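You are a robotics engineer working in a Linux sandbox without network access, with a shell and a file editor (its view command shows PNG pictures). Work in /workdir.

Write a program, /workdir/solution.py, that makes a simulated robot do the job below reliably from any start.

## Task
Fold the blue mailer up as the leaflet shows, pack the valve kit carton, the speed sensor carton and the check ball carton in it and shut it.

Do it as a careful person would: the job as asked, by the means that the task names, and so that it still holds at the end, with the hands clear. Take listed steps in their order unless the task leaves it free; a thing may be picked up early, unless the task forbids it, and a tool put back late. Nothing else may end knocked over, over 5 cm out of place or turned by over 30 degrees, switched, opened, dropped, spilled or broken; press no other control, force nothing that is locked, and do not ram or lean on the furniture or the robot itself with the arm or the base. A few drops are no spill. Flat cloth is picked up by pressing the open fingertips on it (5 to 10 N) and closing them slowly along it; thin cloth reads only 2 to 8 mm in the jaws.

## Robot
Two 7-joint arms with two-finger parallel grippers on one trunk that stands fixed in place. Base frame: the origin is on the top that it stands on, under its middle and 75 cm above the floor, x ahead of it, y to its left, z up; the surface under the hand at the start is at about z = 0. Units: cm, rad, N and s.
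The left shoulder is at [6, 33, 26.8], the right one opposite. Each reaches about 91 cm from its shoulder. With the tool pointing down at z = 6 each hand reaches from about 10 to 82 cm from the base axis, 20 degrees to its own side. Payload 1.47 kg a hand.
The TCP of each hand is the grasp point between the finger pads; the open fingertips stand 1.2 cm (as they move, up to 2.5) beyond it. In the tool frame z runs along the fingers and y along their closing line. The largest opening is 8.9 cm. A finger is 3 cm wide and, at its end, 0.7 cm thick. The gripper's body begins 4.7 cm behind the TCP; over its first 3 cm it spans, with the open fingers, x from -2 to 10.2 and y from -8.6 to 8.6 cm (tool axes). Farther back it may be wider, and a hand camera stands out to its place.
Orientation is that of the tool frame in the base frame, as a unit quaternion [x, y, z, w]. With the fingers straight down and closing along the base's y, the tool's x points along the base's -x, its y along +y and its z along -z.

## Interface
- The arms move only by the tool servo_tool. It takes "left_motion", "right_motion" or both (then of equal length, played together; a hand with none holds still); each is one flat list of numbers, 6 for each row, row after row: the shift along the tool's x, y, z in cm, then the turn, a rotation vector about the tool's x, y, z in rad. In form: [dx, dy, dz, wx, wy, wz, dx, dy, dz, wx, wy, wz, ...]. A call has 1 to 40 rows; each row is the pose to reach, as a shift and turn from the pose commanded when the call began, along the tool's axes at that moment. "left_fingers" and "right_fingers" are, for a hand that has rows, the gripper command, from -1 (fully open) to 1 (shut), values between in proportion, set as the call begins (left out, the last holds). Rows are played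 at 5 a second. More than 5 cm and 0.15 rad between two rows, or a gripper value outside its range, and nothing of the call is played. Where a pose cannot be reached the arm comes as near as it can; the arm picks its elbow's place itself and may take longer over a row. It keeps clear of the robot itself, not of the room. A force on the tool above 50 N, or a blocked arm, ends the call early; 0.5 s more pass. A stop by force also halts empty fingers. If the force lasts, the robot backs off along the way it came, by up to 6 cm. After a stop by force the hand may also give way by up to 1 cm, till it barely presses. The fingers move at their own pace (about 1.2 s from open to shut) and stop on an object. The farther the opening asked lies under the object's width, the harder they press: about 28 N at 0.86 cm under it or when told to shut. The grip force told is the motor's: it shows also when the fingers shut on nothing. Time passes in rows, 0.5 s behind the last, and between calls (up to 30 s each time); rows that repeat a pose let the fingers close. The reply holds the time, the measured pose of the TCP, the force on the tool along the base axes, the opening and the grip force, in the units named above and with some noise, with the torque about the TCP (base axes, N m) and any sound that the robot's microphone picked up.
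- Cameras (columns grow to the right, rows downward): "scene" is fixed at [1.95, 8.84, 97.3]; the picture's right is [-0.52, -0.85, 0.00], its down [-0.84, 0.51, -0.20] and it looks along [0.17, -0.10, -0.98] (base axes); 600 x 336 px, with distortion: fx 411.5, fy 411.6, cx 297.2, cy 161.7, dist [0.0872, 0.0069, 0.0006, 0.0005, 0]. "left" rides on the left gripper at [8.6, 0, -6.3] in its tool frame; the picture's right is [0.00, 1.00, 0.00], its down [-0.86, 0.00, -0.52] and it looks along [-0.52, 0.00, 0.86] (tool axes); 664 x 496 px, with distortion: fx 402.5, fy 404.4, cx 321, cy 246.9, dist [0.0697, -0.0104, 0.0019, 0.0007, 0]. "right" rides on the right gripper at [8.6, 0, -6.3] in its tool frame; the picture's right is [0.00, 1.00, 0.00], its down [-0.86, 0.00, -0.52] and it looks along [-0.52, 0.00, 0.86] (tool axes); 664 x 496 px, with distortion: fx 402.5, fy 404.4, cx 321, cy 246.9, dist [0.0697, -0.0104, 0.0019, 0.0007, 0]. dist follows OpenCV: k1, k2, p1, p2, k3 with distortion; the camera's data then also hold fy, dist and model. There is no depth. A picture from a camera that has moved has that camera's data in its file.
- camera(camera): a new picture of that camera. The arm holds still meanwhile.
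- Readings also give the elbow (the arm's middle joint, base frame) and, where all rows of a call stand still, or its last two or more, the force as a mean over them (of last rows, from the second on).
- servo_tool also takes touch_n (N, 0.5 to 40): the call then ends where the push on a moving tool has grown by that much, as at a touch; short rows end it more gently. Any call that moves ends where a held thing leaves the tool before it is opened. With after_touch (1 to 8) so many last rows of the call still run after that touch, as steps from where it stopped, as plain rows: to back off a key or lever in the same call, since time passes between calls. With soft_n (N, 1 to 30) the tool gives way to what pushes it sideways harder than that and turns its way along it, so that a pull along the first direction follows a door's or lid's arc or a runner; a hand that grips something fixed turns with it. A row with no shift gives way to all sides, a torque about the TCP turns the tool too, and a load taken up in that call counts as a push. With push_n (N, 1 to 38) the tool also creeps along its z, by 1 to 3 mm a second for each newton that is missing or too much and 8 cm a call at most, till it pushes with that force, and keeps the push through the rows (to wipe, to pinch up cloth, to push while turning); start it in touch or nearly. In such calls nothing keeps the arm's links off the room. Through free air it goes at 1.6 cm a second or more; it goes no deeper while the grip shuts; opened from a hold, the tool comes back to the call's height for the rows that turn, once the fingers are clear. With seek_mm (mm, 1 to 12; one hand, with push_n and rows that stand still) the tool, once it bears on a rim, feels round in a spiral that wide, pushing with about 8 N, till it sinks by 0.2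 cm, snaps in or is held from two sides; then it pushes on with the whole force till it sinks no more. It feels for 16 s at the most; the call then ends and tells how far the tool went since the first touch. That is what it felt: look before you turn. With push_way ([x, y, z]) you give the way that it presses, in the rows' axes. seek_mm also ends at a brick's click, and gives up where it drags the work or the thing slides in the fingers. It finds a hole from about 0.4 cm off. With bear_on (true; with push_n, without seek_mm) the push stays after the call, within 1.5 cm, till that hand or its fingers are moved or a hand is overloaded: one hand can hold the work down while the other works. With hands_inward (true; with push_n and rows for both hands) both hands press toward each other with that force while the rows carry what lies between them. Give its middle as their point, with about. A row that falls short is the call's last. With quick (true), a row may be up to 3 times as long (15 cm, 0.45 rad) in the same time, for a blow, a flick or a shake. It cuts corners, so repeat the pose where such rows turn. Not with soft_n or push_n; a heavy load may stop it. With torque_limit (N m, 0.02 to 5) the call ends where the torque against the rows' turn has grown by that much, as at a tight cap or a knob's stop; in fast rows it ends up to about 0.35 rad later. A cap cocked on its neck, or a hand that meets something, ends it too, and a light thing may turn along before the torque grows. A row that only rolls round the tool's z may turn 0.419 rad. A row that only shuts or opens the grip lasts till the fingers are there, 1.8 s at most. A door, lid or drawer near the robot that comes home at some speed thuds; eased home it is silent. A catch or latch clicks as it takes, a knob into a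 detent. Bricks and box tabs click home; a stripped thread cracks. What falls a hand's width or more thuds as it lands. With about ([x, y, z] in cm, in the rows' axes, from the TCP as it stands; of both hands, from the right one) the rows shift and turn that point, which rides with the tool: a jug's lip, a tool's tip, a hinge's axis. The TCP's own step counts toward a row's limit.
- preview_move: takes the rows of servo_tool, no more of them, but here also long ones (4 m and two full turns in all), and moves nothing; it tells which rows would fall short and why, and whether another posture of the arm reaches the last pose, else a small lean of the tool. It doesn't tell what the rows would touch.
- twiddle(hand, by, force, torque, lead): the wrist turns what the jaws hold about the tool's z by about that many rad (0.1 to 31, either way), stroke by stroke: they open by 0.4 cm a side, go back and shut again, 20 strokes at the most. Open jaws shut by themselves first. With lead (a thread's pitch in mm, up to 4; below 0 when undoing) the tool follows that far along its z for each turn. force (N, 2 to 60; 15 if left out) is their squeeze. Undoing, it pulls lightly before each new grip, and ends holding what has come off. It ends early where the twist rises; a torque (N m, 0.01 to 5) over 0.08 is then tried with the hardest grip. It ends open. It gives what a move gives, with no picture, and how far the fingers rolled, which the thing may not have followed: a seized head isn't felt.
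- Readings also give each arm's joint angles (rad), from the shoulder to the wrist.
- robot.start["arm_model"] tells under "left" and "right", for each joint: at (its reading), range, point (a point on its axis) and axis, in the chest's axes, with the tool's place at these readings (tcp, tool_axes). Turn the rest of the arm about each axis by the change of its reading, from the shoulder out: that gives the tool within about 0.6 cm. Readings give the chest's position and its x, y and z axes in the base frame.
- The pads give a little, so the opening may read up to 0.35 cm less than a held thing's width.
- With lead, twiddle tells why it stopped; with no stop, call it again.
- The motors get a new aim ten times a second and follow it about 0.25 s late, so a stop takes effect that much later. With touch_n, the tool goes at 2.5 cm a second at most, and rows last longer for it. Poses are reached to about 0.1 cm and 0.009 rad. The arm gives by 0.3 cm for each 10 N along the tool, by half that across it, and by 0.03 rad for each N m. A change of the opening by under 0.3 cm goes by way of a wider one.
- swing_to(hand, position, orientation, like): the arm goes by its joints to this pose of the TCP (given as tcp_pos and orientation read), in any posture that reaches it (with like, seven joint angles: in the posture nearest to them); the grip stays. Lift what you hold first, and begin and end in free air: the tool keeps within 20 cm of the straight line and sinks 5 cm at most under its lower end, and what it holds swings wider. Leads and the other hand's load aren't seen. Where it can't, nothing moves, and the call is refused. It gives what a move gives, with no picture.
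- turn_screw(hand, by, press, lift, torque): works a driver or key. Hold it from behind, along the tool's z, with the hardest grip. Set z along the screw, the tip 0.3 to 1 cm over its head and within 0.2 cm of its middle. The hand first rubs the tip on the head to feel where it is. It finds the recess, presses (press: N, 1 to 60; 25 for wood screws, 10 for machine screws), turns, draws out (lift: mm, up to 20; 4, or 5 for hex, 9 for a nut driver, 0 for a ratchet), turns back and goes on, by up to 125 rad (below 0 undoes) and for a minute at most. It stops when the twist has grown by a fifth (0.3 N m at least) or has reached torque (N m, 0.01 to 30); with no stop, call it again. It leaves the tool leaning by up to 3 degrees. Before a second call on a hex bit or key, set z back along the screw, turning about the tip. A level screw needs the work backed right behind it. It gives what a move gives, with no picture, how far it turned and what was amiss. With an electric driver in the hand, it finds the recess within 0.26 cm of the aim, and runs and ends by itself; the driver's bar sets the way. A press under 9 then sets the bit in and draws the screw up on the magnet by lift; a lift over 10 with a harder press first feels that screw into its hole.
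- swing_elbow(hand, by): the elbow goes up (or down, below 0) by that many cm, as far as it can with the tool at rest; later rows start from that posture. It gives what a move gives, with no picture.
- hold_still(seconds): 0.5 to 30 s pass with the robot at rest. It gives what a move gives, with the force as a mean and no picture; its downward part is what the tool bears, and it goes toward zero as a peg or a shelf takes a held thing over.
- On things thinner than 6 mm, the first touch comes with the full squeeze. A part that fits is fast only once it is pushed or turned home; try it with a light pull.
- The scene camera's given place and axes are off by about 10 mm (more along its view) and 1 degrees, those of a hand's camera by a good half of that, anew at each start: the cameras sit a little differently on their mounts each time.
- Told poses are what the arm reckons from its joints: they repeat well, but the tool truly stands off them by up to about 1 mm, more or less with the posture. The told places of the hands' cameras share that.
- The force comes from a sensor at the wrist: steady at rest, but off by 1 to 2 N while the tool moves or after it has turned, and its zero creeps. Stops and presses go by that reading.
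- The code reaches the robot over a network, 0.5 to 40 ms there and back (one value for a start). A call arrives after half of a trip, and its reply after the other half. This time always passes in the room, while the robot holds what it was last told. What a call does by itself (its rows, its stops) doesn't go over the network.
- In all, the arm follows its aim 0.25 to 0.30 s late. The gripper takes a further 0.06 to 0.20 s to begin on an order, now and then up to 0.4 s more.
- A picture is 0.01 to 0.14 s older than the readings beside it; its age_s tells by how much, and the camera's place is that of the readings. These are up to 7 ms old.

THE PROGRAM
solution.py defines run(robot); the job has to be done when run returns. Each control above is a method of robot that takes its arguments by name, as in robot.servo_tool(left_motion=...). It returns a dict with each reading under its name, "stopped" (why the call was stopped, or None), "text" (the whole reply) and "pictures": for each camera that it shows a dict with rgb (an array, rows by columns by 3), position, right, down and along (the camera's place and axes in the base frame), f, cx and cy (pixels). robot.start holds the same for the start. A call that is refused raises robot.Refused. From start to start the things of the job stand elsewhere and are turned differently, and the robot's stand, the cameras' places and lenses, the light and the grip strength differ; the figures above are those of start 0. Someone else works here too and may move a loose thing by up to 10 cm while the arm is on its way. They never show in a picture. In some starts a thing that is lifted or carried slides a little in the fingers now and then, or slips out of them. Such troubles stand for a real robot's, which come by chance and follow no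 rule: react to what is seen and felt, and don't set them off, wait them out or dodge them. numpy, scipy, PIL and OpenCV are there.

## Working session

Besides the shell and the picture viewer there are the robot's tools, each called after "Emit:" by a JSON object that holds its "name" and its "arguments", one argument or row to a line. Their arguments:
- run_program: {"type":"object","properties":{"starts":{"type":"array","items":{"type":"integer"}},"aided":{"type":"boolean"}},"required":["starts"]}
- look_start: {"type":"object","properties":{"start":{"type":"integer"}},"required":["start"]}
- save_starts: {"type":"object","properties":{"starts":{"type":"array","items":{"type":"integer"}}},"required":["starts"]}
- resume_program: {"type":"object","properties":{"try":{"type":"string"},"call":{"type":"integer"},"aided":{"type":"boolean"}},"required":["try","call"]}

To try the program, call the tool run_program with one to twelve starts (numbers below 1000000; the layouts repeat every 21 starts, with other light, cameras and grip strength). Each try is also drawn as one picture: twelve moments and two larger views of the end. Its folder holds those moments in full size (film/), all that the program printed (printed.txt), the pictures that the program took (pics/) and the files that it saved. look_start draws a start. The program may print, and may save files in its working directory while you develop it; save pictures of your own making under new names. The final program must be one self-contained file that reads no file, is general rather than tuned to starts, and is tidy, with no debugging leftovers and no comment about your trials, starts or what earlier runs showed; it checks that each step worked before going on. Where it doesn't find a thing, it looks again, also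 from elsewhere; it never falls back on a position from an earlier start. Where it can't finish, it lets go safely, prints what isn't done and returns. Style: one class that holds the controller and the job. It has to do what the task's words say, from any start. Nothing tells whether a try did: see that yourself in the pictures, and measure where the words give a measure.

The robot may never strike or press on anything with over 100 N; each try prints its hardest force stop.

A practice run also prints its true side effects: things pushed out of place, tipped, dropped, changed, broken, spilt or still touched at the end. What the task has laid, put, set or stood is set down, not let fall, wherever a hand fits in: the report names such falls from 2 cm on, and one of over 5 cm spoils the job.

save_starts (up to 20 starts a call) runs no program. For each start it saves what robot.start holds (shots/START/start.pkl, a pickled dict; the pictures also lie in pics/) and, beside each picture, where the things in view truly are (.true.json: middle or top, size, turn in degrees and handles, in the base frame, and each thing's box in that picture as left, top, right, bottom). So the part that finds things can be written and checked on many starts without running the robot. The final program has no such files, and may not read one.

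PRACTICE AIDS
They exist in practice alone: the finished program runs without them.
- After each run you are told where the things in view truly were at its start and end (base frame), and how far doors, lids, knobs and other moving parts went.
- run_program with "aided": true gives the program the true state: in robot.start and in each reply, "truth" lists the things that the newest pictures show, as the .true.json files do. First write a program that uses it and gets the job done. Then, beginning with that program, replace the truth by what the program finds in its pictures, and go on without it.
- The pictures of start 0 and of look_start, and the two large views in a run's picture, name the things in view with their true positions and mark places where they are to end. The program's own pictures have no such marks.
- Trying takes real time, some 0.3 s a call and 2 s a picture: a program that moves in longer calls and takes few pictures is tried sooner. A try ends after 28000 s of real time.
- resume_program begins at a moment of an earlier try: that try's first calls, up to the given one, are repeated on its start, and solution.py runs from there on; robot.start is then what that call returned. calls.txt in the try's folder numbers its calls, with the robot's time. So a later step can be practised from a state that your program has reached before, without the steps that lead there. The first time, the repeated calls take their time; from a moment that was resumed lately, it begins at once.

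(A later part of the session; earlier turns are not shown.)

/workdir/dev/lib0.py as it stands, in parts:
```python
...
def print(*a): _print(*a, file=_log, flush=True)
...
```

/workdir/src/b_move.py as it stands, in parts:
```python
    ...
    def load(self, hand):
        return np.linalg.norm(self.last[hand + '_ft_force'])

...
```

```bash
cd /workdir; dev/s 074 130 3 | grep -v "^##.*shut the lid"; for s in 63 72; do dev/c 074 $s 8 150 | sed -n '4,30p' | grep -v "travel\|grip r\|trace"; done
```

```text
## runs/074_start63  8 fold the right side wall call 175 t 365.6 16:42:08 | end 526.5 16:46:34
!!!!! Trouble('the tabs of the right side wall did not click home') 
!!!!! Trouble('something in the tray keeps the lid from going right down') 
## runs/074_start72  8 fold the right side wall call 148 t 308.7 16:41:07 | end 469.8 16:45:33
!!!!! Trouble('the tabs of the right side wall did not click home') 
 178 slide l [-1.46 6.31 2.51] F [1 0 0] g 0.29 
 179 pivot l [-5.42 6.36 2.52] F [0 0 1] g 0.29 
 180 grip l [-5.41 6.36 2.46] F [0 0 0] g 2.49 
 181 lift l [-5.38 6.4 2.56] F [0 0 0] g 2.49 
 182 grip l [-5.37 6.39 2.64] F [0 0 1] g 0.29 
* 185 locate OK [89 22] [29.13 5.21 0.37] err [0.04 -0.15] front 90/90, back 79/74?, lid -0?, flap 5?, Lfe 76/77?, Lbe 76/76?, Rfe 81/78, Rbe 73, Rwin
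 186 pivot l [-5.85 6.17 2.54] F [0 0 0] g 0.29 
 187 grip l [-5.84 6.17 2.53] F [0 0 0] g 2.99 
 188 let_go l [-7.41 6.17 11.57] F [0 0 0] g 2.99 
 192 look l [-2.01 9 13.98] F [0 0 0] g 2.99 
* 193 locate OK [103 0] [29.08 5.36 0.29] err [0.06 0.04] front 81/81, back 78?, lid -0/1?, flap 5/4?, Lfe 76/77?, Lbe 77/76, Rfe 81?, Rbe 73?, Rwing 
 195 grip l [0.42 9.08 1.89] F [0 0 0] g 0.33 
* 196 locate OK [88 22] [29.55 5.15 3.22] err [0.03 -0.16] front 81/81, back 78/74?, lid -1/0?, flap 5?, Lfe 76/87?, Lbe 77/88?, Rfe 79, Rbe 73, Rwing
 197 plough_side r [0.02 -26.67 3.08] F [0 2 0] g 5.83 
 198 plough_side r [0.03 -12.98 11.78] F [-1 1 0] g 5.83 
 199 fold_first_side l [0.45 9.12 1.59] F [-4 3 14] g 0.33 ERR 0.5/1 
 200 tuck_side r [0.07 -7.8 7.18] F [0 2 3] g 5.87 
 201 tuck_side r [0.04 -7.18 4.62] F [0 1 3] g 5.87 
 202 tuck_side r [0.01 -7.2 4.5] F [-2 1 2] g 4.4 
 204 tuck_side r [0.08 -8.73 1.33] F [-1 5 3] g 4.36 
 151 slide l [-1.17 6.36 2.36] F [0 0 1] g 0.29 
 152 pivot l [-5.33 6.38 2.36] F [-1 -1 2] g 0.29 
 153 grip l [-5.33 6.37 2.3] F [0 0 0] g 2.47 
 154 lift l [-5.32 6.37 2.4] F [0 0 0] g 2.47 
 155 grip l [-5.29 6.37 2.49] F [0 0 1] g 0.29 
* 158 locate OK [85 9] [29.15 5.05 0.18] err [0.04 -0.05] front 91/90, back 77/74?, lid -2?, flap 5?, Lfe 77/77?, Lbe 75/75?, Rfe 81/79, Rbe 74, Route
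 159 pivot l [-5.96 6.36 2.4] F [0 0 0] g 0.29 
 160 grip l [-5.95 6.36 2.37] F [0 0 0] g 2.99 
 161 let_go l [-7.35 6.33 11.34] F [0 0 0] g 2.99 
 165 look l [-2.01 8.93 14.07] F [0 0 0] g 2.99 
* 166 locate OK [106 0] [28.97 5.18 -0.2] err [-0.01 0.09] front 80/80, back 74?, lid -2/0?, flap 5/4?, Lfe 77/77?, Lbe 76/75, Rfe 81?, Rbe 74?, Route
 168 grip l [0.31 8.91 1.95] F [0 -1 1] g 0.31 
* 169 locate OK [80 8] [29.21 4.85 1.74] err [-0.02 -0.02] front 78/79?, back 75/73?, lid -2/0?, flap 5?, Lfe 77/88?, Lbe 76/88?, Rfe 80, Rbe 74, Rout
 170 plough_side r [0.04 -26.69 3.05] F [1 2 -1] g 5.8 
 171 plough_side r [0.06 -13.06 11.8] F [2 1 -1] g 5.77 
 172 fold_first_side l [0.39 9.1 1.32] F [-4 2 13] g 0.31 ERR 0.5/1 
 173 tuck_side r [0.12 -7.78 7.21] F [1 3 2] g 5.8 
 174 tuck_side r [0.07 -7.21 4.51] F [1 2 2] g 5.8 
 175 tuck_side r [0.09 -7.22 4.48] F [2 2 0] g 4.39 
 177 tuck_side r [0.07 -8.94 1.18] F [2 4 0] g 4.32 
```

```bash
cd /workdir && cat > dev/tr.py <<'E'
"""dev/tr.py RUN START..: cartons in the tray frame at the last picture that shows them"""
import json,glob,sys,numpy as np
for s in sys.argv[2:]:
    last={}
    for f in sorted(glob.glob('/workdir/runs/%s_start%s/t[0-9]*.json'%(sys.argv[1],s))):
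        T={x['name']:x for x in json.load(open(f))['truth'] or []}
        m=T.get('blue mailer')
        if not m: continue
        a=np.radians(m['yaw']+90); R=np.array([[np.cos(a),-np.sin(a)],[np.sin(a),np.cos(a)]])
        for k,v in T.items():
            if k.endswith('carton') and 'goal' not in k: last[k[:5]]=(int(f[-8:-5]),np.round((np.array(v['centre'][:2])-m['centre'][:2])@R,1).tolist(),v['centre'][2],round((v['yaw']-m['yaw'])%180-90))
    print(s,last)
E
python3 dev/tr.py 074 64 65 66 67 68 69 70 71 73 74; dev/c 074 74 14 120 | tail -26;  dev/c 074 71 14 120 | tail -24 | head -14
```

```text
64 {'valve': (389, [0.4, 5.6], 1.2, 0), 'speed': (389, [0.4, -5.3], 1.2, 1), 'check': (389, [0.5, 0.2], 1.1, 0)}
65 {'valve': (379, [0.2, 5.1], 1.2, 3), 'speed': (379, [0.4, -4.7], 1.2, 1), 'check': (379, [0.5, 0.1], 1.1, 0)}
66 {'valve': (382, [0.3, 5.1], 1.2, 0), 'speed': (382, [0.5, -5.0], 1.2, 0), 'check': (382, [0.5, 0.2], 1.1, 0)}
67 {'valve': (447, [0.2, 5.3], 1.2, 0), 'speed': (447, [0.1, -5.4], 1.2, 0), 'check': (447, [0.5, 0.0], 1.1, 0)}
68 {'valve': (378, [0.6, 5.4], 1.2, 0), 'speed': (378, [0.4, -5.3], 1.2, 0), 'check': (378, [0.5, 0.2], 1.1, 0)}
69 {'valve': (404, [0.4, 5.1], 1.2, 0), 'speed': (404, [0.6, -5.0], 1.2, 0), 'check': (404, [0.8, 0.0], 1.1, 1)}
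70 {'valve': (388, [0.5, 5.1], 1.2, 0), 'speed': (388, [0.7, -4.6], 1.2, 1), 'check': (388, [0.4, 0.2], 1.1, 0)}
71 {'valve': (389, [0.2, 5.3], 1.2, 0), 'speed': (389, [0.4, -5.3], 1.2, 0), 'check': (389, [0.3, 0.2], 1.1, 0)}
73 {'valve': (383, [0.7, 5.5], 1.2, 0), 'speed': (383, [0.3, -5.3], 1.2, 0), 'check': (383, [0.5, 0.2], 1.1, 0)}
74 {'valve': (396, [0.9, 5.1], 1.2, 0), 'speed': (396, [0.3, -5.0], 1.2, -1), 'check': (396, [0.8, 0.2], 1.1, -1)}
 ~ ([25.2, -0.2, 0.2], -90.0) flap 116, Rwing 98, lid 33, Lwing 95, front 90, back 91
 377 shut_lid l [-0.09 0 10.51] F [-3 12 22] g 6.43 ERR 0.8/2 
 ~ ([25.2, -0.2, 0.2], -90.0) flap 116, lid 27, Rwing 98, Lwing 95, back 91, front 90
 379 shut_lid l [-1.05 -0.06 8.57] F [-1 9 21] g 6.43 ERR 0.9/2 
 ~ ([25.2, -0.3, 0.2], -90.0) flap 116, Rwing 98, lid 46, Lwing 95, front 90, back 91
 381 shut_lid l [-2.84 -0.09 8.13] F [0 0 0] g 6.59 STOP7 LEFT
 382 shut_lid l [-2.52 -0.07 8.14] F [-5 9 18] g 6.4 ERR 0.7/2 
 ~ ([24.7, -0.1, 0.2], -87.0) lid 70, Rwing 98, flap 104, front 90, Lwing 95, back 91
 ~ ([24.7, -0.1, 0.2], -87.0) lid 70, Rwing 98, flap 104, front 90, Lwing 95, back 91
 385 lift l [-2.99 0 6.13] F [-6 2 6] g 5.95 
 ~ ([25.1, -0.2, 0.2], -89.0) lid 83, flap 96, Rwing 98, front 90, Lwing 95, back 90
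 387 shut_lid l [-2.73 -0.13 8.56] F [0 0 1] g 7.23 STOP3 LEFT
 388 shut_lid l [-2.89 2.1 17.73] F [0 0 0] g 5.7 
 ~ ([25.1, -0.1, 0.2], -89.0) Rwing 98, lid 77, flap 100, back 90, front 90, Lwing 95
 ~ ([25.1, -0.1, 0.2], -89.0) Rwing 98, lid 77, flap 100, back 90, front 90, Lwing 95
 391 shut_lid r [-0.03 -10.53 7.43] F [0 0 0] g 5.95 STOP3 LEFT
 392 shut_lid r [-0.05 -22.06 17.38] F [0 0 0] g 5.95 
 ~ ([25.1, -0.1, 0.2], -89.0) lid 77, flap 100, Lwing 95, front 90, Rwing 98, back 90
 ~ ([25.1, -0.1, 0.2], -89.0) lid 77, flap 100, Lwing 95, front 90, Rwing 98, back 90
 395 look l [-3.06 11.02 21.26] F [0 0 0] g 5.7 
* 396 locate OK [121 0] [25.1 -0.18 0.53] err [0 -0.02] front 89, back 90?, lid 78/77, flap 100/100, Lfe 90/90?, Lbe 90?
 397 grip l [-2.55 11.21 21.47] F [0 0 0] g 6.69 
 398 lift l [-2.58 11.23 26.11] F [0 0 0] g 6.69 
 399 grip r [-0.35 -21.89 17.56] F [0 0 0] g 6.94 
 400 lift r [-0.33 -21.85 26.14] F [0 0 0] g 6.94 
end 769.4 16:51:42
 372 shut_lid l [-1.57 0 8.15] F [-1 0 2] g 7.07 
 ~ ([24.6, -0.3, 0.2], -92.0) flap 106, Rwing 98, lid 58, front 90, Lwing 96
 374 shut_lid l [-2.34 -0.01 7.73] F [1 5 13] g 5.89 ERR 0.5/1 
 ~ ([24.5, -0.3, 0.2], -91.0) lid 78, Rwing 98, flap 100, front 90, Lwing 96
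 376 lift l [-2.28 -0.04 7.77] F [-4 2 8] g 5.76 STOP4 TOUCH 
 ~ ([24.5, -0.3, 0.2], -92.0) lid 79, Rwing 99, flap 99, front 90, Lwing 96
 378 lift l [-2.18 -0.07 7.75] F [-5 6 12] g 5.73 STOP7 TOUCH 
 ~ ([24.5, -0.3, 0.2], -92.0) lid 80, Rwing 99, flap 98, front 90, Lwing 96
 380 shut_lid l [-2.23 -0.1 7.89] F [1 -1 2] g 5.73 STOP2 LEFT
 381 shut_lid l [-2.28 2 19.7] F [0 0 0] g 5.73 
 ~ ([24.5, -0.3, 0.2], -92.0) Rwing 99, lid 80, flap 98, front 90, back 90
 ~ ([24.5, -0.3, 0.2], -92.0) Rwing 99, lid 80, flap 98, front 90, back 90
 384 shut_lid r [-0.1 -10.51 7.52] F [0 0 0] g 5.95 STOP3 LEFT
 385 shut_lid r [0 -22.05 17.3] F [-1 0 0] g 5.92 
```

```bash
cd /workdir && cat src/e_fold.py
```

```text
    # ---------------------------------------------------------------- the flat blank

    def survey(self):
        """Find the blank and the cartons, from as many places as it takes."""
        for hand in sorted(SIDE, key=lambda hand: -SIDE[hand] * self.aim[hand][0][1]):
            self.settle_posture(hand)
        views, found = [], False
        for x, y, z, camera in SURVEY * 2:
            self.travel_both({hand: (vec(x, y * s, z), tool(camera * s)) for hand, s in SIDE.items()}, gap=0)
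            views += [self.picture(hand) for hand in SIDE]
            if len(views) > 2:
                found = found or self.calibrate(views[-4:])
                if found and self.note_cartons(views) == set(CARTONS):
                    return
        raise Trouble('the mailer or a carton is not to be found')

    def clear_table(self):
        for _ in range(7):
            if not self.in_the_way():
                return
            self.park(self.in_the_way()[0])
        raise Trouble('a carton stays in the way')

    def carry_blank(self, x, y):
        """Slide the blank, held by its flap's two edges between the hands, to where its end can be worked on."""
        def both(v, z):
            return {hand: self.at((24.2, s * v, z), SIDEWAYS[hand]) for hand, s in SIDE.items()}

        def move(v, z, step):
            self.play({hand: self.path(hand, [pose], step) for hand, pose in both(v, z).items()})

        self.travel_both({hand: (point - (4, 0, 0), axes) for hand, (point, axes) in both(13, 17).items()}, gap=0)
        if not self.locate([self.picture(hand) for hand in SIDE], {}):
            raise Trouble('the blank is not to be found')
        move(10.6, 6, 3)
        move(10.6, .6, 2)
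        for hand in SIDE:
            self.by(hand, 0, 0, -1.2, step=.08, touch_n=2)
            self.lift(hand, .13)
        self.play({hand: self.path(hand, [self.moved(hand, (0, -1.55 * s, 0))], .3) for hand, s in SIDE.items()})
        grips = {hand: self.local(self.aim[hand][0]) for hand in SIDE}
        paths = {hand: [] for hand in SIDE}
        start = vec(self.state['x'], self.state['y'], self.state['yaw'])
        drawn_back = vec(min(x, start[0]), *start[1:])
        for a, b in ((start, drawn_back), (drawn_back, vec(x, y, 0))):
            for place in np.linspace(a, b, int(np.linalg.norm((b - a) * (1, 1, .5)) + 2))[1:]:
                frame = turn(0, 0, place[2])
                for hand in SIDE:
                    paths[hand].append((vec(*place[:2], 0) + frame @ grips[hand], frame @ SIDEWAYS[hand]))
        try:
            self.play(paths)
        except Trouble as trouble:
            print(f'The blank was not slid all the way: {trouble}')
        left, right = self.aim['left'][0], self.aim['right'][0]
        yaw = bearing(*(left - right)[:2]) - 90
        centre = (left + right)[:2] / 2 - 24.2 * vec(*polar(yaw))
        self.state.update(x=centre[0], y=centre[1], yaw=yaw)
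        move(10.4, .4, 1)
        move(12, 14, 3)

    def lay_out_blank(self):
        """Bring the blank to its working place and calibrate the cameras on it there."""
        for _ in range(3):
            self.clear_table()
            self.carry_blank(8, 5)
            views = []
            for x, z, camera in ((24, 17, -150), (28, 20, 0), (24, 19, 90)):
                self.travel_both({hand: (vec(x, 5 + 13 * s, z), tool(camera * s)) for hand, s in SIDE.items()})
                views += [self.picture(hand) for hand in SIDE]
            if not self.calibrate(views) and not self.locate(views[-2:], {}):
                self.survey()
            self.note_cartons(views)
            off = vec(self.state['x'] - 8, self.state['y'] - 5, self.state['yaw'])
            if all(abs(off) < (1.2, 2.5, 5)):
                self.clear_table()
                return
        raise Trouble('the blank could not be brought to its working place')

    def raise_flap(self):
        """Lift the flap by its edge with the left hand's outer pad: a flat flap first part of the way, after
        which it stays up enough to get under it. Returns whether the edge stayed on the pad."""
        axes, length, flat = tool(90, 2.5, 0), 5.6, self.state['flap'] < 6
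        self.go('left', *(self.at((28.4, 4.2, z), axes, WIDE, 1) for z in (8, .9)), gap=WIDE)
        self.lift('left', -1.5, step=.15, touch_n=2)
        if flat:
            self.push('left', 9, (-1, 0, 0), 6)
        else:
            self.by('left', -.8, 0, 0)
        (start, turned), frame = self.aim['left'], self.frame()[1]

        def pad(u, z):
            return start + frame @ vec(u, 0, z), turned

        def edge(angle, rest, press):
            (c, s), (c0, s0) = polar(angle), polar(rest)
            return pad((length - press) * c - length * c0, max(0, (length - press) * min(s, .84) - length * s0))

        if flat:
            angles = (1.5, 3, *range(5, 24, 2), 26, 29, 32, 36)
            self.go('left', *(edge(angle, 0, np.interp(angle, (0, 4, 36), (0, .22, .5))) for angle in angles))
            if self.load('left') < 4:
                return False
            self.go('left', pad(-.2, 3.3), pad(1, 3.3), pad(1, 1.5), pad(1, .4), step=3)
        self.go('left', pad(.4, .05), *(edge(angle, 7, .4) for angle in (7, 9, 12, 16, 20, 25, *range(30, 90, 6), 88)))
        return True

    def take_flap(self):
        """Raise the flap while the right hand holds the lid down, and pinch it upright."""
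        for _ in range(6):
            for hand, point in (('right', (15.5, -9, 14)), ('left', (21, 12, 14))):
                self.travel(hand, self.at(point, SIDEWAYS[hand]))
                self.unwind(hand)
            self.look('left', creases={'flap': (0, 60)})
            self.hold_down('right', (15.5, -2.6), tool(-90, 23, -90), 8, 26, .4)
            held = self.raise_flap()
            if held:
                self.trace('left', [(17.86, 4.2, 3), (17.86, 4.2, 2.5)], SIDEWAYS['left'], WIDE)
                self.trace('left', [(22.2 - gap / 2, 4.2, 1.3) for gap in (8, 6.5, 5, 3.5, 2, .5, 0)], SIDEWAYS['left'], gap=0)
                held = self.pinch('left')
            self.go('right', self.moved('right', (0, 0, 1.5)), self.moved('right', (0, -3, 6)))
            if held:
                self.state['flap'] = 89.
                return
            self.grip('left', WIDE)
            self.lift('left', 9)
            self.state['flap'] = 10.
        raise Trouble('the flap could not be lifted')

    def swing_lid(self, angles, base_angles=None):
        """Swing the flap in the left hand about the back wall's crease; with base_angles the base rises too."""
        v = self.local(self.aim['left'][0])[1] if not self.state['back'] else self.flap_grip
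        self.flap_grip, poses = v, []
        for angle, base in zip(angles, base_angles or itertools.repeat(0)):
            axes = tool(90, np.interp(angle + base, (70, 115), (0, 15)), 180)
            u, z = 10.8 * vec(*polar(base)) + 16.85 * vec(*polar(angle + base))
            poses.append(self.at(vec(u - 5.4, v, z + HALF_CARD) - 1.15 * axes[:, 2], axes))
        self.go('left', *poses)
        self.state.update(back=angle - 1, lid=2., flap=88 - angle)

    def break_creases(self):
        """With the flap in hand, bend the back wall's crease, and the front wall's by lifting the base off it."""
        right = SIDEWAYS['right']
        self.slide('left', 16, 4)
        self.look('right', (8, -12, 15), right)
        self.hold_down('right', (3, -20.3), tool(-90, 12, 0), 0, 15)
        self.swing_lid([*range(5, 96, 5), *range(90, 44, -7)])
        self.lift('right', 6)
        self.slide('left', 25, 0)
        self.look('right', (-3, -16, 15), right)
        self.hold_down('right', (-8.4, -6), right, 0, 15)
        for bases in ([*range(5, 61, 5), *range(55, 29, -5)], range(25, -1, -5)):
            self.swing_lid([48 - base / 3 for base in bases], bases)
            if bases[-1]:
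                self.lift('right', 8)
        self.state['front'] = 26.
        self.look('right', (-3, -16, 15), right, {'front': (0, 40)})
        if self.state['front'] < 14:
            raise Trouble('the front wall stays flat')
        self.slide('left', 24.6, 1)
        self.look('right')
        self.hold_down('right', (0, -20.3), right, 8, 26)
        self.swing_lid([*range(55, 134, 6), *range(126, 59, -6)])
        self.grip('left', 4, 3)
        self.lift('left', 7)
        self.state.update(back=56., flap=5., lid=1.)

    # ---------------------------------------------------------------- the tray

    def fold_front_wall(self):
        """Plough the front wall up and far over, so that it springs back to upright."""
        def wall(angle):
            (c, s), radius = polar(angle), np.interp(angle, (60, 100), (6.4, 5.8))
            height = min(radius * s - HALF_CARD * c, 6.4 * s - np.interp(angle, (50, 80, 110), (1.7, 1.2, 0)))
            return -6.9 - radius * c - HALF_CARD * s, -5, HALF_CARD + max(height, .5)

        axes = tool(0)
        self.trace('left', [(4, 10, 26), (-2, 15, 19)], SIDEWAYS['left'], step=3, gap=0)
        self.look('left', creases={'front': (10, 50), 'back': (40, 70)})
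        for _ in range(3):
            self.go('left', self.at((-10, 3, 21), tool(45)), self.at((-12, -5, 16), axes), step=3)
            self.trace('left', [(-13.9, -5, 8), (-13.9, -5, wall(20)[2])], axes, step=3)
            self.trace('left', map(wall, range(20, 138, 6)), axes)
            self.trace('left', map(wall, np.arange(138, 175, 1.2)), axes, touch_n=33)
            self.by('left', -.6, 0, 1.6)
            self.trace('left', [*map(wall, range(130, 79, -10)), (-9, -5, 12)], axes)
            self.state.update({'front': 89., 'left front ear': -27., 'right front ear': -27.})
            self.go('left', self.at((-7, 4, 19), tool(45)), step=3)
            self.look('left', (-2, 15, 19), SIDEWAYS['left'],
                      {'front': (20, 100), 'left front ear': (-50, 0), 'right front ear': (-50, 0)})
            if self.state['front'] > 74:
                return
        raise Trouble('the front wall does not stay up')

    def fold_back_wall(self):
        """Push lid and back wall far over, so that the wall springs back to upright."""
        def wall(angle, radius, lean):
            c, s = polar(angle)
            return self.at((6.1 + radius * c + HALF_CARD * s, -5, HALF_CARD + radius * s - HALF_CARD * c), tool(90, lean, 0))

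        for tries_left in (2, 1, 0):
            self.trace('left', [(3, 10, 25), (20.3, -5, 25), (20.3, -5, 16.5)], tool(90, 5, 0), step=3)
            self.go('left', *itertools.starmap(wall, (
                (54, 20.5, 10), (68, 19, 15), (85, 18, 15), (100, 17, 15), (115, 16, 10),
                (130, 15, 5), (130, 10, 5), (130, 5.8, 5), (137, 5.8, 0))))
            self.go('left', *(wall(angle, 5.8, 0) for angle in np.arange(138, 175, 1.2)), touch_n=33)
            self.by('left', .6, 0, 1.6)
            self.go('left', *itertools.starmap(wall, ((132, 5.8, 5), (130, 15, 10), (115, 16, 15), (100, 17, 15), (80, 18, 15))),
                    self.at((10, 1, 26), tool(90, 10, 0)), self.at((2, 14, 26), SIDEWAYS['left']))
            self.state.update({'back': 83., 'front': 85., 'left back ear': -13., 'right back ear': -13.})
            self.look('left', (-1, 17, 19), SIDEWAYS['left'],
                      {'back': (50, 100), 'left back ear': (-40, 0), 'right back ear': (-40, 0)})
            if self.state['back'] > 72 and (self.state['lid'] < 8 or not tries_left):
                self.lift('right', 11)
                return
        raise Trouble('the back wall does not stay up')

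    def take_front_wall(self, hand):
        """Pinch the front wall near the hand's own end, to hold and move the mailer by."""
        s = SIDE[hand]
        for _ in range(3):
            self.look(hand, (-3, 13 * s, 15), SIDEWAYS[hand])
            self.trace(hand, [(-5.7, 6.3 * s, 11), (-5.7, 6.3 * s, 7.5)], SIDEWAYS[hand], gap=4.5, step=3)
            if not self.trace(hand, [(-5.45, 6.3 * s, 2.5)], SIDEWAYS[hand], step=.5, touch_n=6) and self.pinch(hand):
                self.state['front'] = 90.
                return
            self.let_go(hand)
        raise Trouble('the front wall could not be gripped')

    def let_go(self, hand, outwards=0.):
        self.grip(hand, 3, 3)
        self.by(hand, -outwards, 0, 9)

    def fold_ear(self, hand, end, far):
        """Sweep an ear inwards with the shut fingers, to the angle far. end is 1 at the back, -1 at the front."""
        s = SIDE[hand]
        axes, height = (tool(90 * s, 34, 108 * s), 2.6) if end > 0 else (SIDEWAYS[hand], 3.2)

        def corner(u, v, z, axes=axes):
            return self.at(vec(u * end, v * s, z) + 1.5 * axes[:, 0], axes)

        def ear(angle):
            (c, n), radius = polar(angle), np.interp(angle, (0, 60, 110), (3.2, 3.6, 4.2))
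            return corner(5.4 - radius * n + HALF_CARD * c + .7 * np.clip(2 * c, -1, 1), 9 + radius * c + HALF_CARD * n, height)

        if end > 0:
            way_in = [corner(8, 19, 10, SIDEWAYS[hand]), corner(10.5, 16, 5, tool(90 * s, 17, 85 * s)),
                      corner(10.5, 14, 3, tool(90 * s, 34, 95 * s))]
            way_out = [corner(1.5, 15, 5, tool(90 * s, 30, 85 * s)), corner(0, 18, 7, tool(90 * s, 15, 70 * s))]
        else:
            way_in, way_out = [corner(10.5, 11.6, 9)], [corner(1.5, 17, 9)]
        self.go(hand, *way_in, corner(10.5, 11.6, height), gap=0, step=3)
        self.go(hand, *map(ear, (*range(0, far, 10), far)), step=1)
        self.go(hand, ear(110), ear(90), corner(1.5, 13, 3.5), *way_out)

    def fold_ears(self, hand):
        """Fold the two ears on the hand's side while the other hand holds the front wall."""
        s, holder = SIDE[hand], OTHER[hand]
        if hand == 'right':
            self.let_go(hand)
        self.trace(hand, [(-2, 20 * s, 15)], SIDEWAYS[hand], step=3, gap=0)
        self.take_front_wall(holder)
        self.slide(holder, 25, -5 * s)
        self.look(hand, (-1, 17 * s, 14), SIDEWAYS[hand])
        for end, name, far in ((1, hand + ' back ear', 156), (-1, hand + ' front ear', 152)):
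            for more in (0, 4, 8):
                self.fold_ear(hand, end, far + more)
                self.state[name] = 76.
                self.look(hand, (-1, 15 * s, 14), SIDEWAYS[hand], {name: (20, 100)})
                if self.state[name] > 68:
                    break
            else:
                raise Trouble(f'the {name} does not stay folded')

    def raise_side(self, hand):
        """Roll the mailer, which the other hand grips, over the hand's side wall, so that this stands off the table."""
        s, holder = SIDE[hand], OTHER[hand]
        self.trace(hand, [(0, 19 * s, 18)], self.frame()[1].T @ self.aim[hand][1], step=3)
        self.travel(hand, (vec(26, 47 * s, 34), SIDEWAYS[hand]))
        self.slide(holder, 29, -5 * s)
        self.pivot(holder, (0, 9.3 * s, 0), (-s, 0, 0), [*range(4, 65, 4), *range(60, -1, -4)])
        self.state[hand + ' outer'] = 23.

    def side_pose(self, hand, out, z, gap):
        """The pose with the pad of the finger nearer to the middle at this distance out from it."""
        return self.at((0, SIDE[hand] * (out + gap / 2), z), FORWARD, gap)

    def look_at_side(self, hand, creases):
        self.travel(hand, self.at((-1, 19 * SIDE[hand], 17), FORWARD))
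        self.look(hand, creases={hand + ' outer': (0, 45), **creases})
        if self.state[hand + ' outer'] < 9:
            raise Trouble(f'the {hand} side wall stays flat')

    def plough_side(self, hand):
        """Raise the whole side panel to upright with the back of the inner finger."""
        def panel(angle):
            c, s = polar(angle)
            height = 13 * s - np.interp(angle, (30, 70), (1.5, 1.2))
            return self.side_pose(hand, 10 + 13 * c + HALF_CARD * s, max(.6, height), 5.8)

        rest = self.state[hand + ' outer']
        out, z = 13 * vec(*polar(rest)) + (10, -1.3)
        z = max(z, .6)
        self.go(hand, self.side_pose(hand, out + 1.5, z + 6, 5.8), self.side_pose(hand, out + 1.5, z, 5.8), gap=5.8)
        self.go(hand, self.side_pose(hand, out + .2, z, 5.8), *map(panel, np.arange(rest + 3, 90, 5)), panel(90), step=1)
        self.state.update({hand + ' outer': 88., hand + ' strip': 6., hand + ' inner': 6.})

    def tuck_side(self, hand):
        """Fold the inner wall over the ears and down, squeeze it home and press its tabs into their slots."""
        def at(out, z, gap=5.8):
            return self.side_pose(hand, out, z, gap)

        def over(angle):
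            (c, s), (c2, s2) = polar(angle), polar(angle / 2)
            return at(10 - .68 * s2 - 4.6 * s + HALF_CARD * c, 6.5 + .68 * c2 + 4.6 * c + HALF_CARD * s)

        self.go(hand, *map(over, range(10, 91, 10)))
        self.go(hand, at(4.6, 6), at(4.4, 5.3), at(4.3, 4.5), step=.5)
        self.go(hand, at(5.05, 4.5, 4.3), gap=4.3)
        self.heard = ''
        for presses in (((0, 10), (0, 20)), ((2.2, 22), (-2.2, 22)), ((0, 28),)):
            self.grip(hand, 4.3, 2)
            self.go(hand, at(5.2, 2.6, 4.3), at(6, 1.5, 4.3), at(6.85, 1.2, 4.3), step=.5)
            self.go(hand, at(8.5, 1.2, 1), gap=0)
            self.pinch(hand)
            self.grip(hand, 3)
            self.go(hand, at(7.5, 8, 3))
            self.grip(hand, 0, 3)
            for u, force in presses:
                self.trace(hand, [(u, 8.9 * SIDE[hand], 7.4)], FORWARD)
                self.lift(hand, -1.8, step=.2, touch_n=force)
                self.lift(hand, 1.5)
                if self.heard.count('click') > 1:
                    angles = {'outer': 90., 'strip': 82., 'inner': 98., 'front ear': 90., 'back ear': 90.}
                    self.state.update({f'{hand} {name}': angle for name, angle in angles.items()})
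                    self.locked.update(f'{hand} {name}' for name in angles)
                    return
            self.go(hand, at(5.6, 8.5, 4.3), gap=4.3)
            self.grip(hand, 4.3, 2)
            self.go(hand, at(5.6, 5, 4.3), step=.5)
        raise Trouble(f'the tabs of the {hand} side wall did not click home')

    def fold_first_side(self):
        """The right side. Its inner wall only fits between front and back wall if both stand just short of upright."""
        self.raise_side('right')
        self.grip('left', 2.5, 3)       # a new grip lets the mailer settle flat
        self.lift('left', .1)
        self.pinch('left')
        self.look_at_side('right', {'back': (60, 92)})
        front = np.clip(self.state['back'] + 2, 70, 88)
        self.pivot('left', (-5.4, 0, HALF_CARD), (0, -1, 0), np.linspace(0, 90 - front, 6)[1:])
        self.let_go('left', 1.5)
        self.state['front'] = front
        lean = 86 - (front + self.state['back']) / 2
        self.trace('left', [(-1, 16, 17)], SIDEWAYS['left'], step=3)
        self.travel('left', self.at((0, 16, 17), FORWARD))
        self.look('left', (-2, 9, 14), FORWARD)
        self.trace('left', [(.4, 9, 9), (.4, 9, 1.9)], FORWARD, gap=5)
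        if not self.pinch('left', high=.8):
            raise Trouble('the left ears could not be gripped')
        self.look('right')
        self.plough_side('right')
        # Pressed down, the two ears in the left hand pull their walls upright.
        self.by('left', 0, 0, -np.clip(.25 + lean / 10.6, 0, 1.6), step=.15)
        self.state.update(front=87., back=85.)
        self.tuck_side('right')

    def take_side_wall(self, hand, height):
        """Pinch a finished side wall, to hold and move the mailer by."""
        for _ in range(3):
            self.go(hand, self.side_pose(hand, 7, 9, 4), gap=4)
            if not self.go(hand, self.side_pose(hand, 7, height, 4), step=.5, touch_n=8) and self.pinch(hand, .7, 1.25):
                return
            self.let_go(hand)
            self.look(hand, (-2, 9 * SIDE[hand], 14), FORWARD)
        raise Trouble(f'the {hand} side wall could not be gripped')

    def fold_second_side(self):
        """The left side, with the right hand holding the finished wall."""
        self.take_side_wall('right', 3)
        self.let_go('left')
        self.state.update({'left front ear': 78., 'left back ear': 74.})
        self.raise_side('left')
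        self.look_at_side('left', {})
        self.plough_side('left')
        self.tuck_side('left')
        self.go('left', self.at((0, 12, 13), FORWARD), self.at((1, 24, 18), tool(180)), step=3)
        self.slide('right', 25, 0)
        self.let_go('right')
        self.look('right', (-2, -2, 14), PACKING)
        self.go('right', self.at((-2, -14, 14), PACKING), self.at((1.5, -22, 17), tool(180)), step=3)

    # ---------------------------------------------------------------- the lid

    def on_lid(self, u):
        """Where the lid's middle line is now, as u and z, at this u of the flat blank."""
        return self.local(self.place(self.state, [list(PANELS).index('lid')], vec(u, 0, 0)[None])[0])[::2]

    def fold_wing(self, hand, waiting, rows):
        """Fold a wing over from the side while the other hand holds the tray. That hand then goes through the points
        in waiting, and the wing is squeezed flat on the lid for so many rows. The hand keeps hold."""
        s, holder = SIDE[hand], OTHER[hand]
        axes = tool(90 * s, 60, 90 * s)

        def at(u, v, gap=6.):
            return self.at((self.on_lid(17.3)[0] + u + gap / 2, s * (v + .75), 11), axes, gap)

        def wing(angle):
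            c, n = polar(angle)
            return at(HALF_CARD * c - 3.2 * n + .35 + .35 * np.clip(4 * c, -1, 1), 8.2 + 3.2 * c + HALF_CARD * n)

        for _ in range(4):
            creases = {hand + ' wing': (0, 70)} if self.state[hand + ' wing'] else {'lid': (-6, 18)}
            self.take_front_wall(holder)
            self.trace(hand, [(-2, 17 * s, 20)], SIDEWAYS[hand], gap=0, step=3)
            self.look(hand, (-2, 13 * s, 20), SIDEWAYS[hand], creases)
            self.trace(hand, [(-1, 20 * s, 20), (6, 22 * s, 16)], SIDEWAYS[hand], gap=6, step=3)
            self.go(hand, at(2.2, 16), at(2.2, 11.4))
            self.state.update(back=91., lid=np.clip(self.state['lid'] + 2, 2, 8))     # the sweep takes up their play
            self.go(hand, *map(wing, range(0, 91, 10)))
            self.go(hand, *map(wing, (100, 110, 120)), at(-2.8, 5), step=.5)
            self.play({hand: [at(-2.4, 4.9, 2.6)] * 3}, {hand: 2.6})
            self.let_go(holder)
            self.trace(holder, waiting, SIDEWAYS[holder], 4.6, gap=4.6, step=3)
            self.play({hand: [at(-.45, 4.8, .6)] * rows}, {hand: 0})
            if .5 < self.gap(hand) < 1.1:
                self.state['lid'] -= 2
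                return
            self.leave_wing(hand)
            self.trace(holder, waiting[::-1], SIDEWAYS[holder], 4.6, step=3)
            self.state[hand + ' wing'] = 20.
        raise Trouble(f'the {hand} wing could not be folded')

    def leave_wing(self, hand):
        s = SIDE[hand]
        self.grip(hand, 6)
        self.go(hand, self.moved(hand, (-.5, 3 * s, 0)), self.moved(hand, (-1.5, 11 * s, 0)),
                self.at((0, 21 * s, 17), SIDEWAYS[hand]))
        self.state[hand + ' wing'] = 96.

    def fold_wings_and_flap(self):
        """Fold both wings; then, while the right hand still holds its wing and the lid, the flap.
        The longer a wing is squeezed, the less it springs back: it is to end just past square."""
        def flap(angle):
            c, s = polar(angle)
            u = self.on_lid(20)[0] + 2.65 - 3.8 * s + HALF_CARD * c + .35 * np.clip(4 * c, -1, 1)
            return u, 0, 16.9 + 3.8 * c + HALF_CARD * s

        self.travel_both({hand: self.at((0, 20 * s, 18), SIDEWAYS[hand]) for hand, s in SIDE.items()})
        self.fold_wing('left', [(-3, -17, 14)], 10)
        self.leave_wing('left')
        self.fold_wing('right', [(-4, 8, 25), (10.5, 0, 25), (10.5, 0, 20.8)], 4)
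        self.trace('left', map(flap, np.linspace(0, 105, 9)), SIDEWAYS['left'], 4.6, step=3)
        self.leave_wing('right')
        self.state.update(flap=100., lid=8.)
        self.look('right', (0, -22, 19), SIDEWAYS['right'], {'lid': (0, 20)})

    def on_lid_and_flap(self, angle, lean, gap=5.7, flap=None):
        """The left hand's pose with one fingertip on the lid and the other bending the flap to a given angle."""
        behind = 5.1
        if flap:
            c, s = polar(angle - lean)
            behind = gap * s + (gap * c - .3) * np.tan(np.radians(flap - 90)) - HALF_CARD
        (c, s), radius = polar(angle), 10.46 - behind
        crease = np.interp(angle, (0, 20), (5.7, 5.35))
        return self.at((crease - radius * s + HALF_CARD * c, 0, 6.45 + radius * c + HALF_CARD * s), tool(90, lean, 180), gap, 1)

    def shut_lid(self):
        """Bring the lid down with the flap held bent, so that it goes inside the front wall."""
        lid = self.on_lid_and_flap
        for attempt in range(3):
            self.go('right', self.at((0, -14, 14), tool(-90, 16, -90), 6), step=3)
            self.hold_down('right', (0, -10.35), tool(-90, 16, -90), 6, 15, 5.9)
            if attempt:
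                angle = min(self.state['lid'] + self.state['back'] - 90, 45)
                poses = [lid(angle, 0, flap=flap) for flap in np.linspace(max(self.state['flap'], 55), 110, 8)]
                self.go('left', (poses[0][0] + (0, 0, 6), poses[0][1]), gap=5.7, step=3)
                self.go('left', *poses, step=1)
            else:
                self.go('left', *(lid(angle, 0, 4.6, 106) for angle in range(5, 36, 5)), step=1)
                self.go('left', *(lid(angle, 0, flap=110) for angle in (35, 35, 40)), gap=5.7)
            home = False
            for flap in (115, 119, 123):
                self.go('left', lid(44, 0, flap=flap), step=.5)
                if not self.go('left', *(lid(angle, angle - 45, flap=flap) for angle in range(45, 64, 3)), step=.5, touch_n=7):
                    self.go('left', *(lid(angle, lean) for angle, lean in ((67, 13), (72, 7), (80, 0), (86, -8))), step=.5)
                    for force in (8, 25):
                        if not home:
                            self.lift('left', -1.5, step=.2, touch_n=force)
                            home = self.tip_height('left') < 7.1
                    break
            self.go('left', self.moved('left', (0, 0, 3)), self.moved('left', (0, 2, 12)))
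            self.go('right', self.moved('right', (0, 0, 2)), self.at((0, -22, 17), SIDEWAYS['right']))
            self.state.update(lid=90., flap=89., back=90.)
            self.look('left', (-3, 11, 21), SIDEWAYS['left'], {'lid': (20, 92), 'flap': (40, 100)})
            if self.state['lid'] + self.state['back'] > 165:
                if home:
                    return
                raise Trouble('something in the tray keeps the lid from going right down')
        raise Trouble('the lid does not stay shut')

    # ---------------------------------------------------------------- the job

    def steps(self):
        return [
            ('find the things', self.survey),
            ('lay the blank out', self.lay_out_blank),
            ('lift the flap', self.take_flap),
            ('break the creases', self.break_creases),
            ('fold the front wall', self.fold_front_wall),
            ('fold the back wall', self.fold_back_wall),
            ('fold the left ears', lambda: self.fold_ears('left')),
            ('fold the right ears', lambda: self.fold_ears('right')),
            ('fold the right side wall', self.fold_first_side),
            ('fold the left side wall', self.fold_second_side),
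            ('pack the valve kit carton', lambda: self.pack('valve kit', 5.1)),
            ('pack the speed sensor carton', lambda: self.pack('speed sensor', -4.9)),
            ('pack the check ball carton', lambda: self.pack('check ball', .15)),
            ('fold the wings and the flap', self.fold_wings_and_flap),
            ('shut the lid', self.shut_lid)]

    def withdraw(self):
        """Let go of everything and take the hands clear."""
        for hand in SIDE:
            try:
                self.aim[hand] = self.pose(hand)
                self.grip(hand, max(3., min(self.gap(hand) + 1, WIDE)))
                self.lift(hand, max(0, 28 - self.aim[hand][0][2]))
            except (Trouble, self.robot.Refused) as trouble:
                print(f'The {hand} hand could not be taken clear: {trouble}')

    def run(self):
        steps = self.steps()
        for k, (name, step) in enumerate(steps):
            try:
                step()
            except (Trouble, self.robot.Refused) as trouble:
                print(f'Stopped: {trouble}. Not done: {", ".join(name for name, _ in steps[k:])}.')
                break
        self.withdraw()


def run(robot):
    MailerJob(robot).run()
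```

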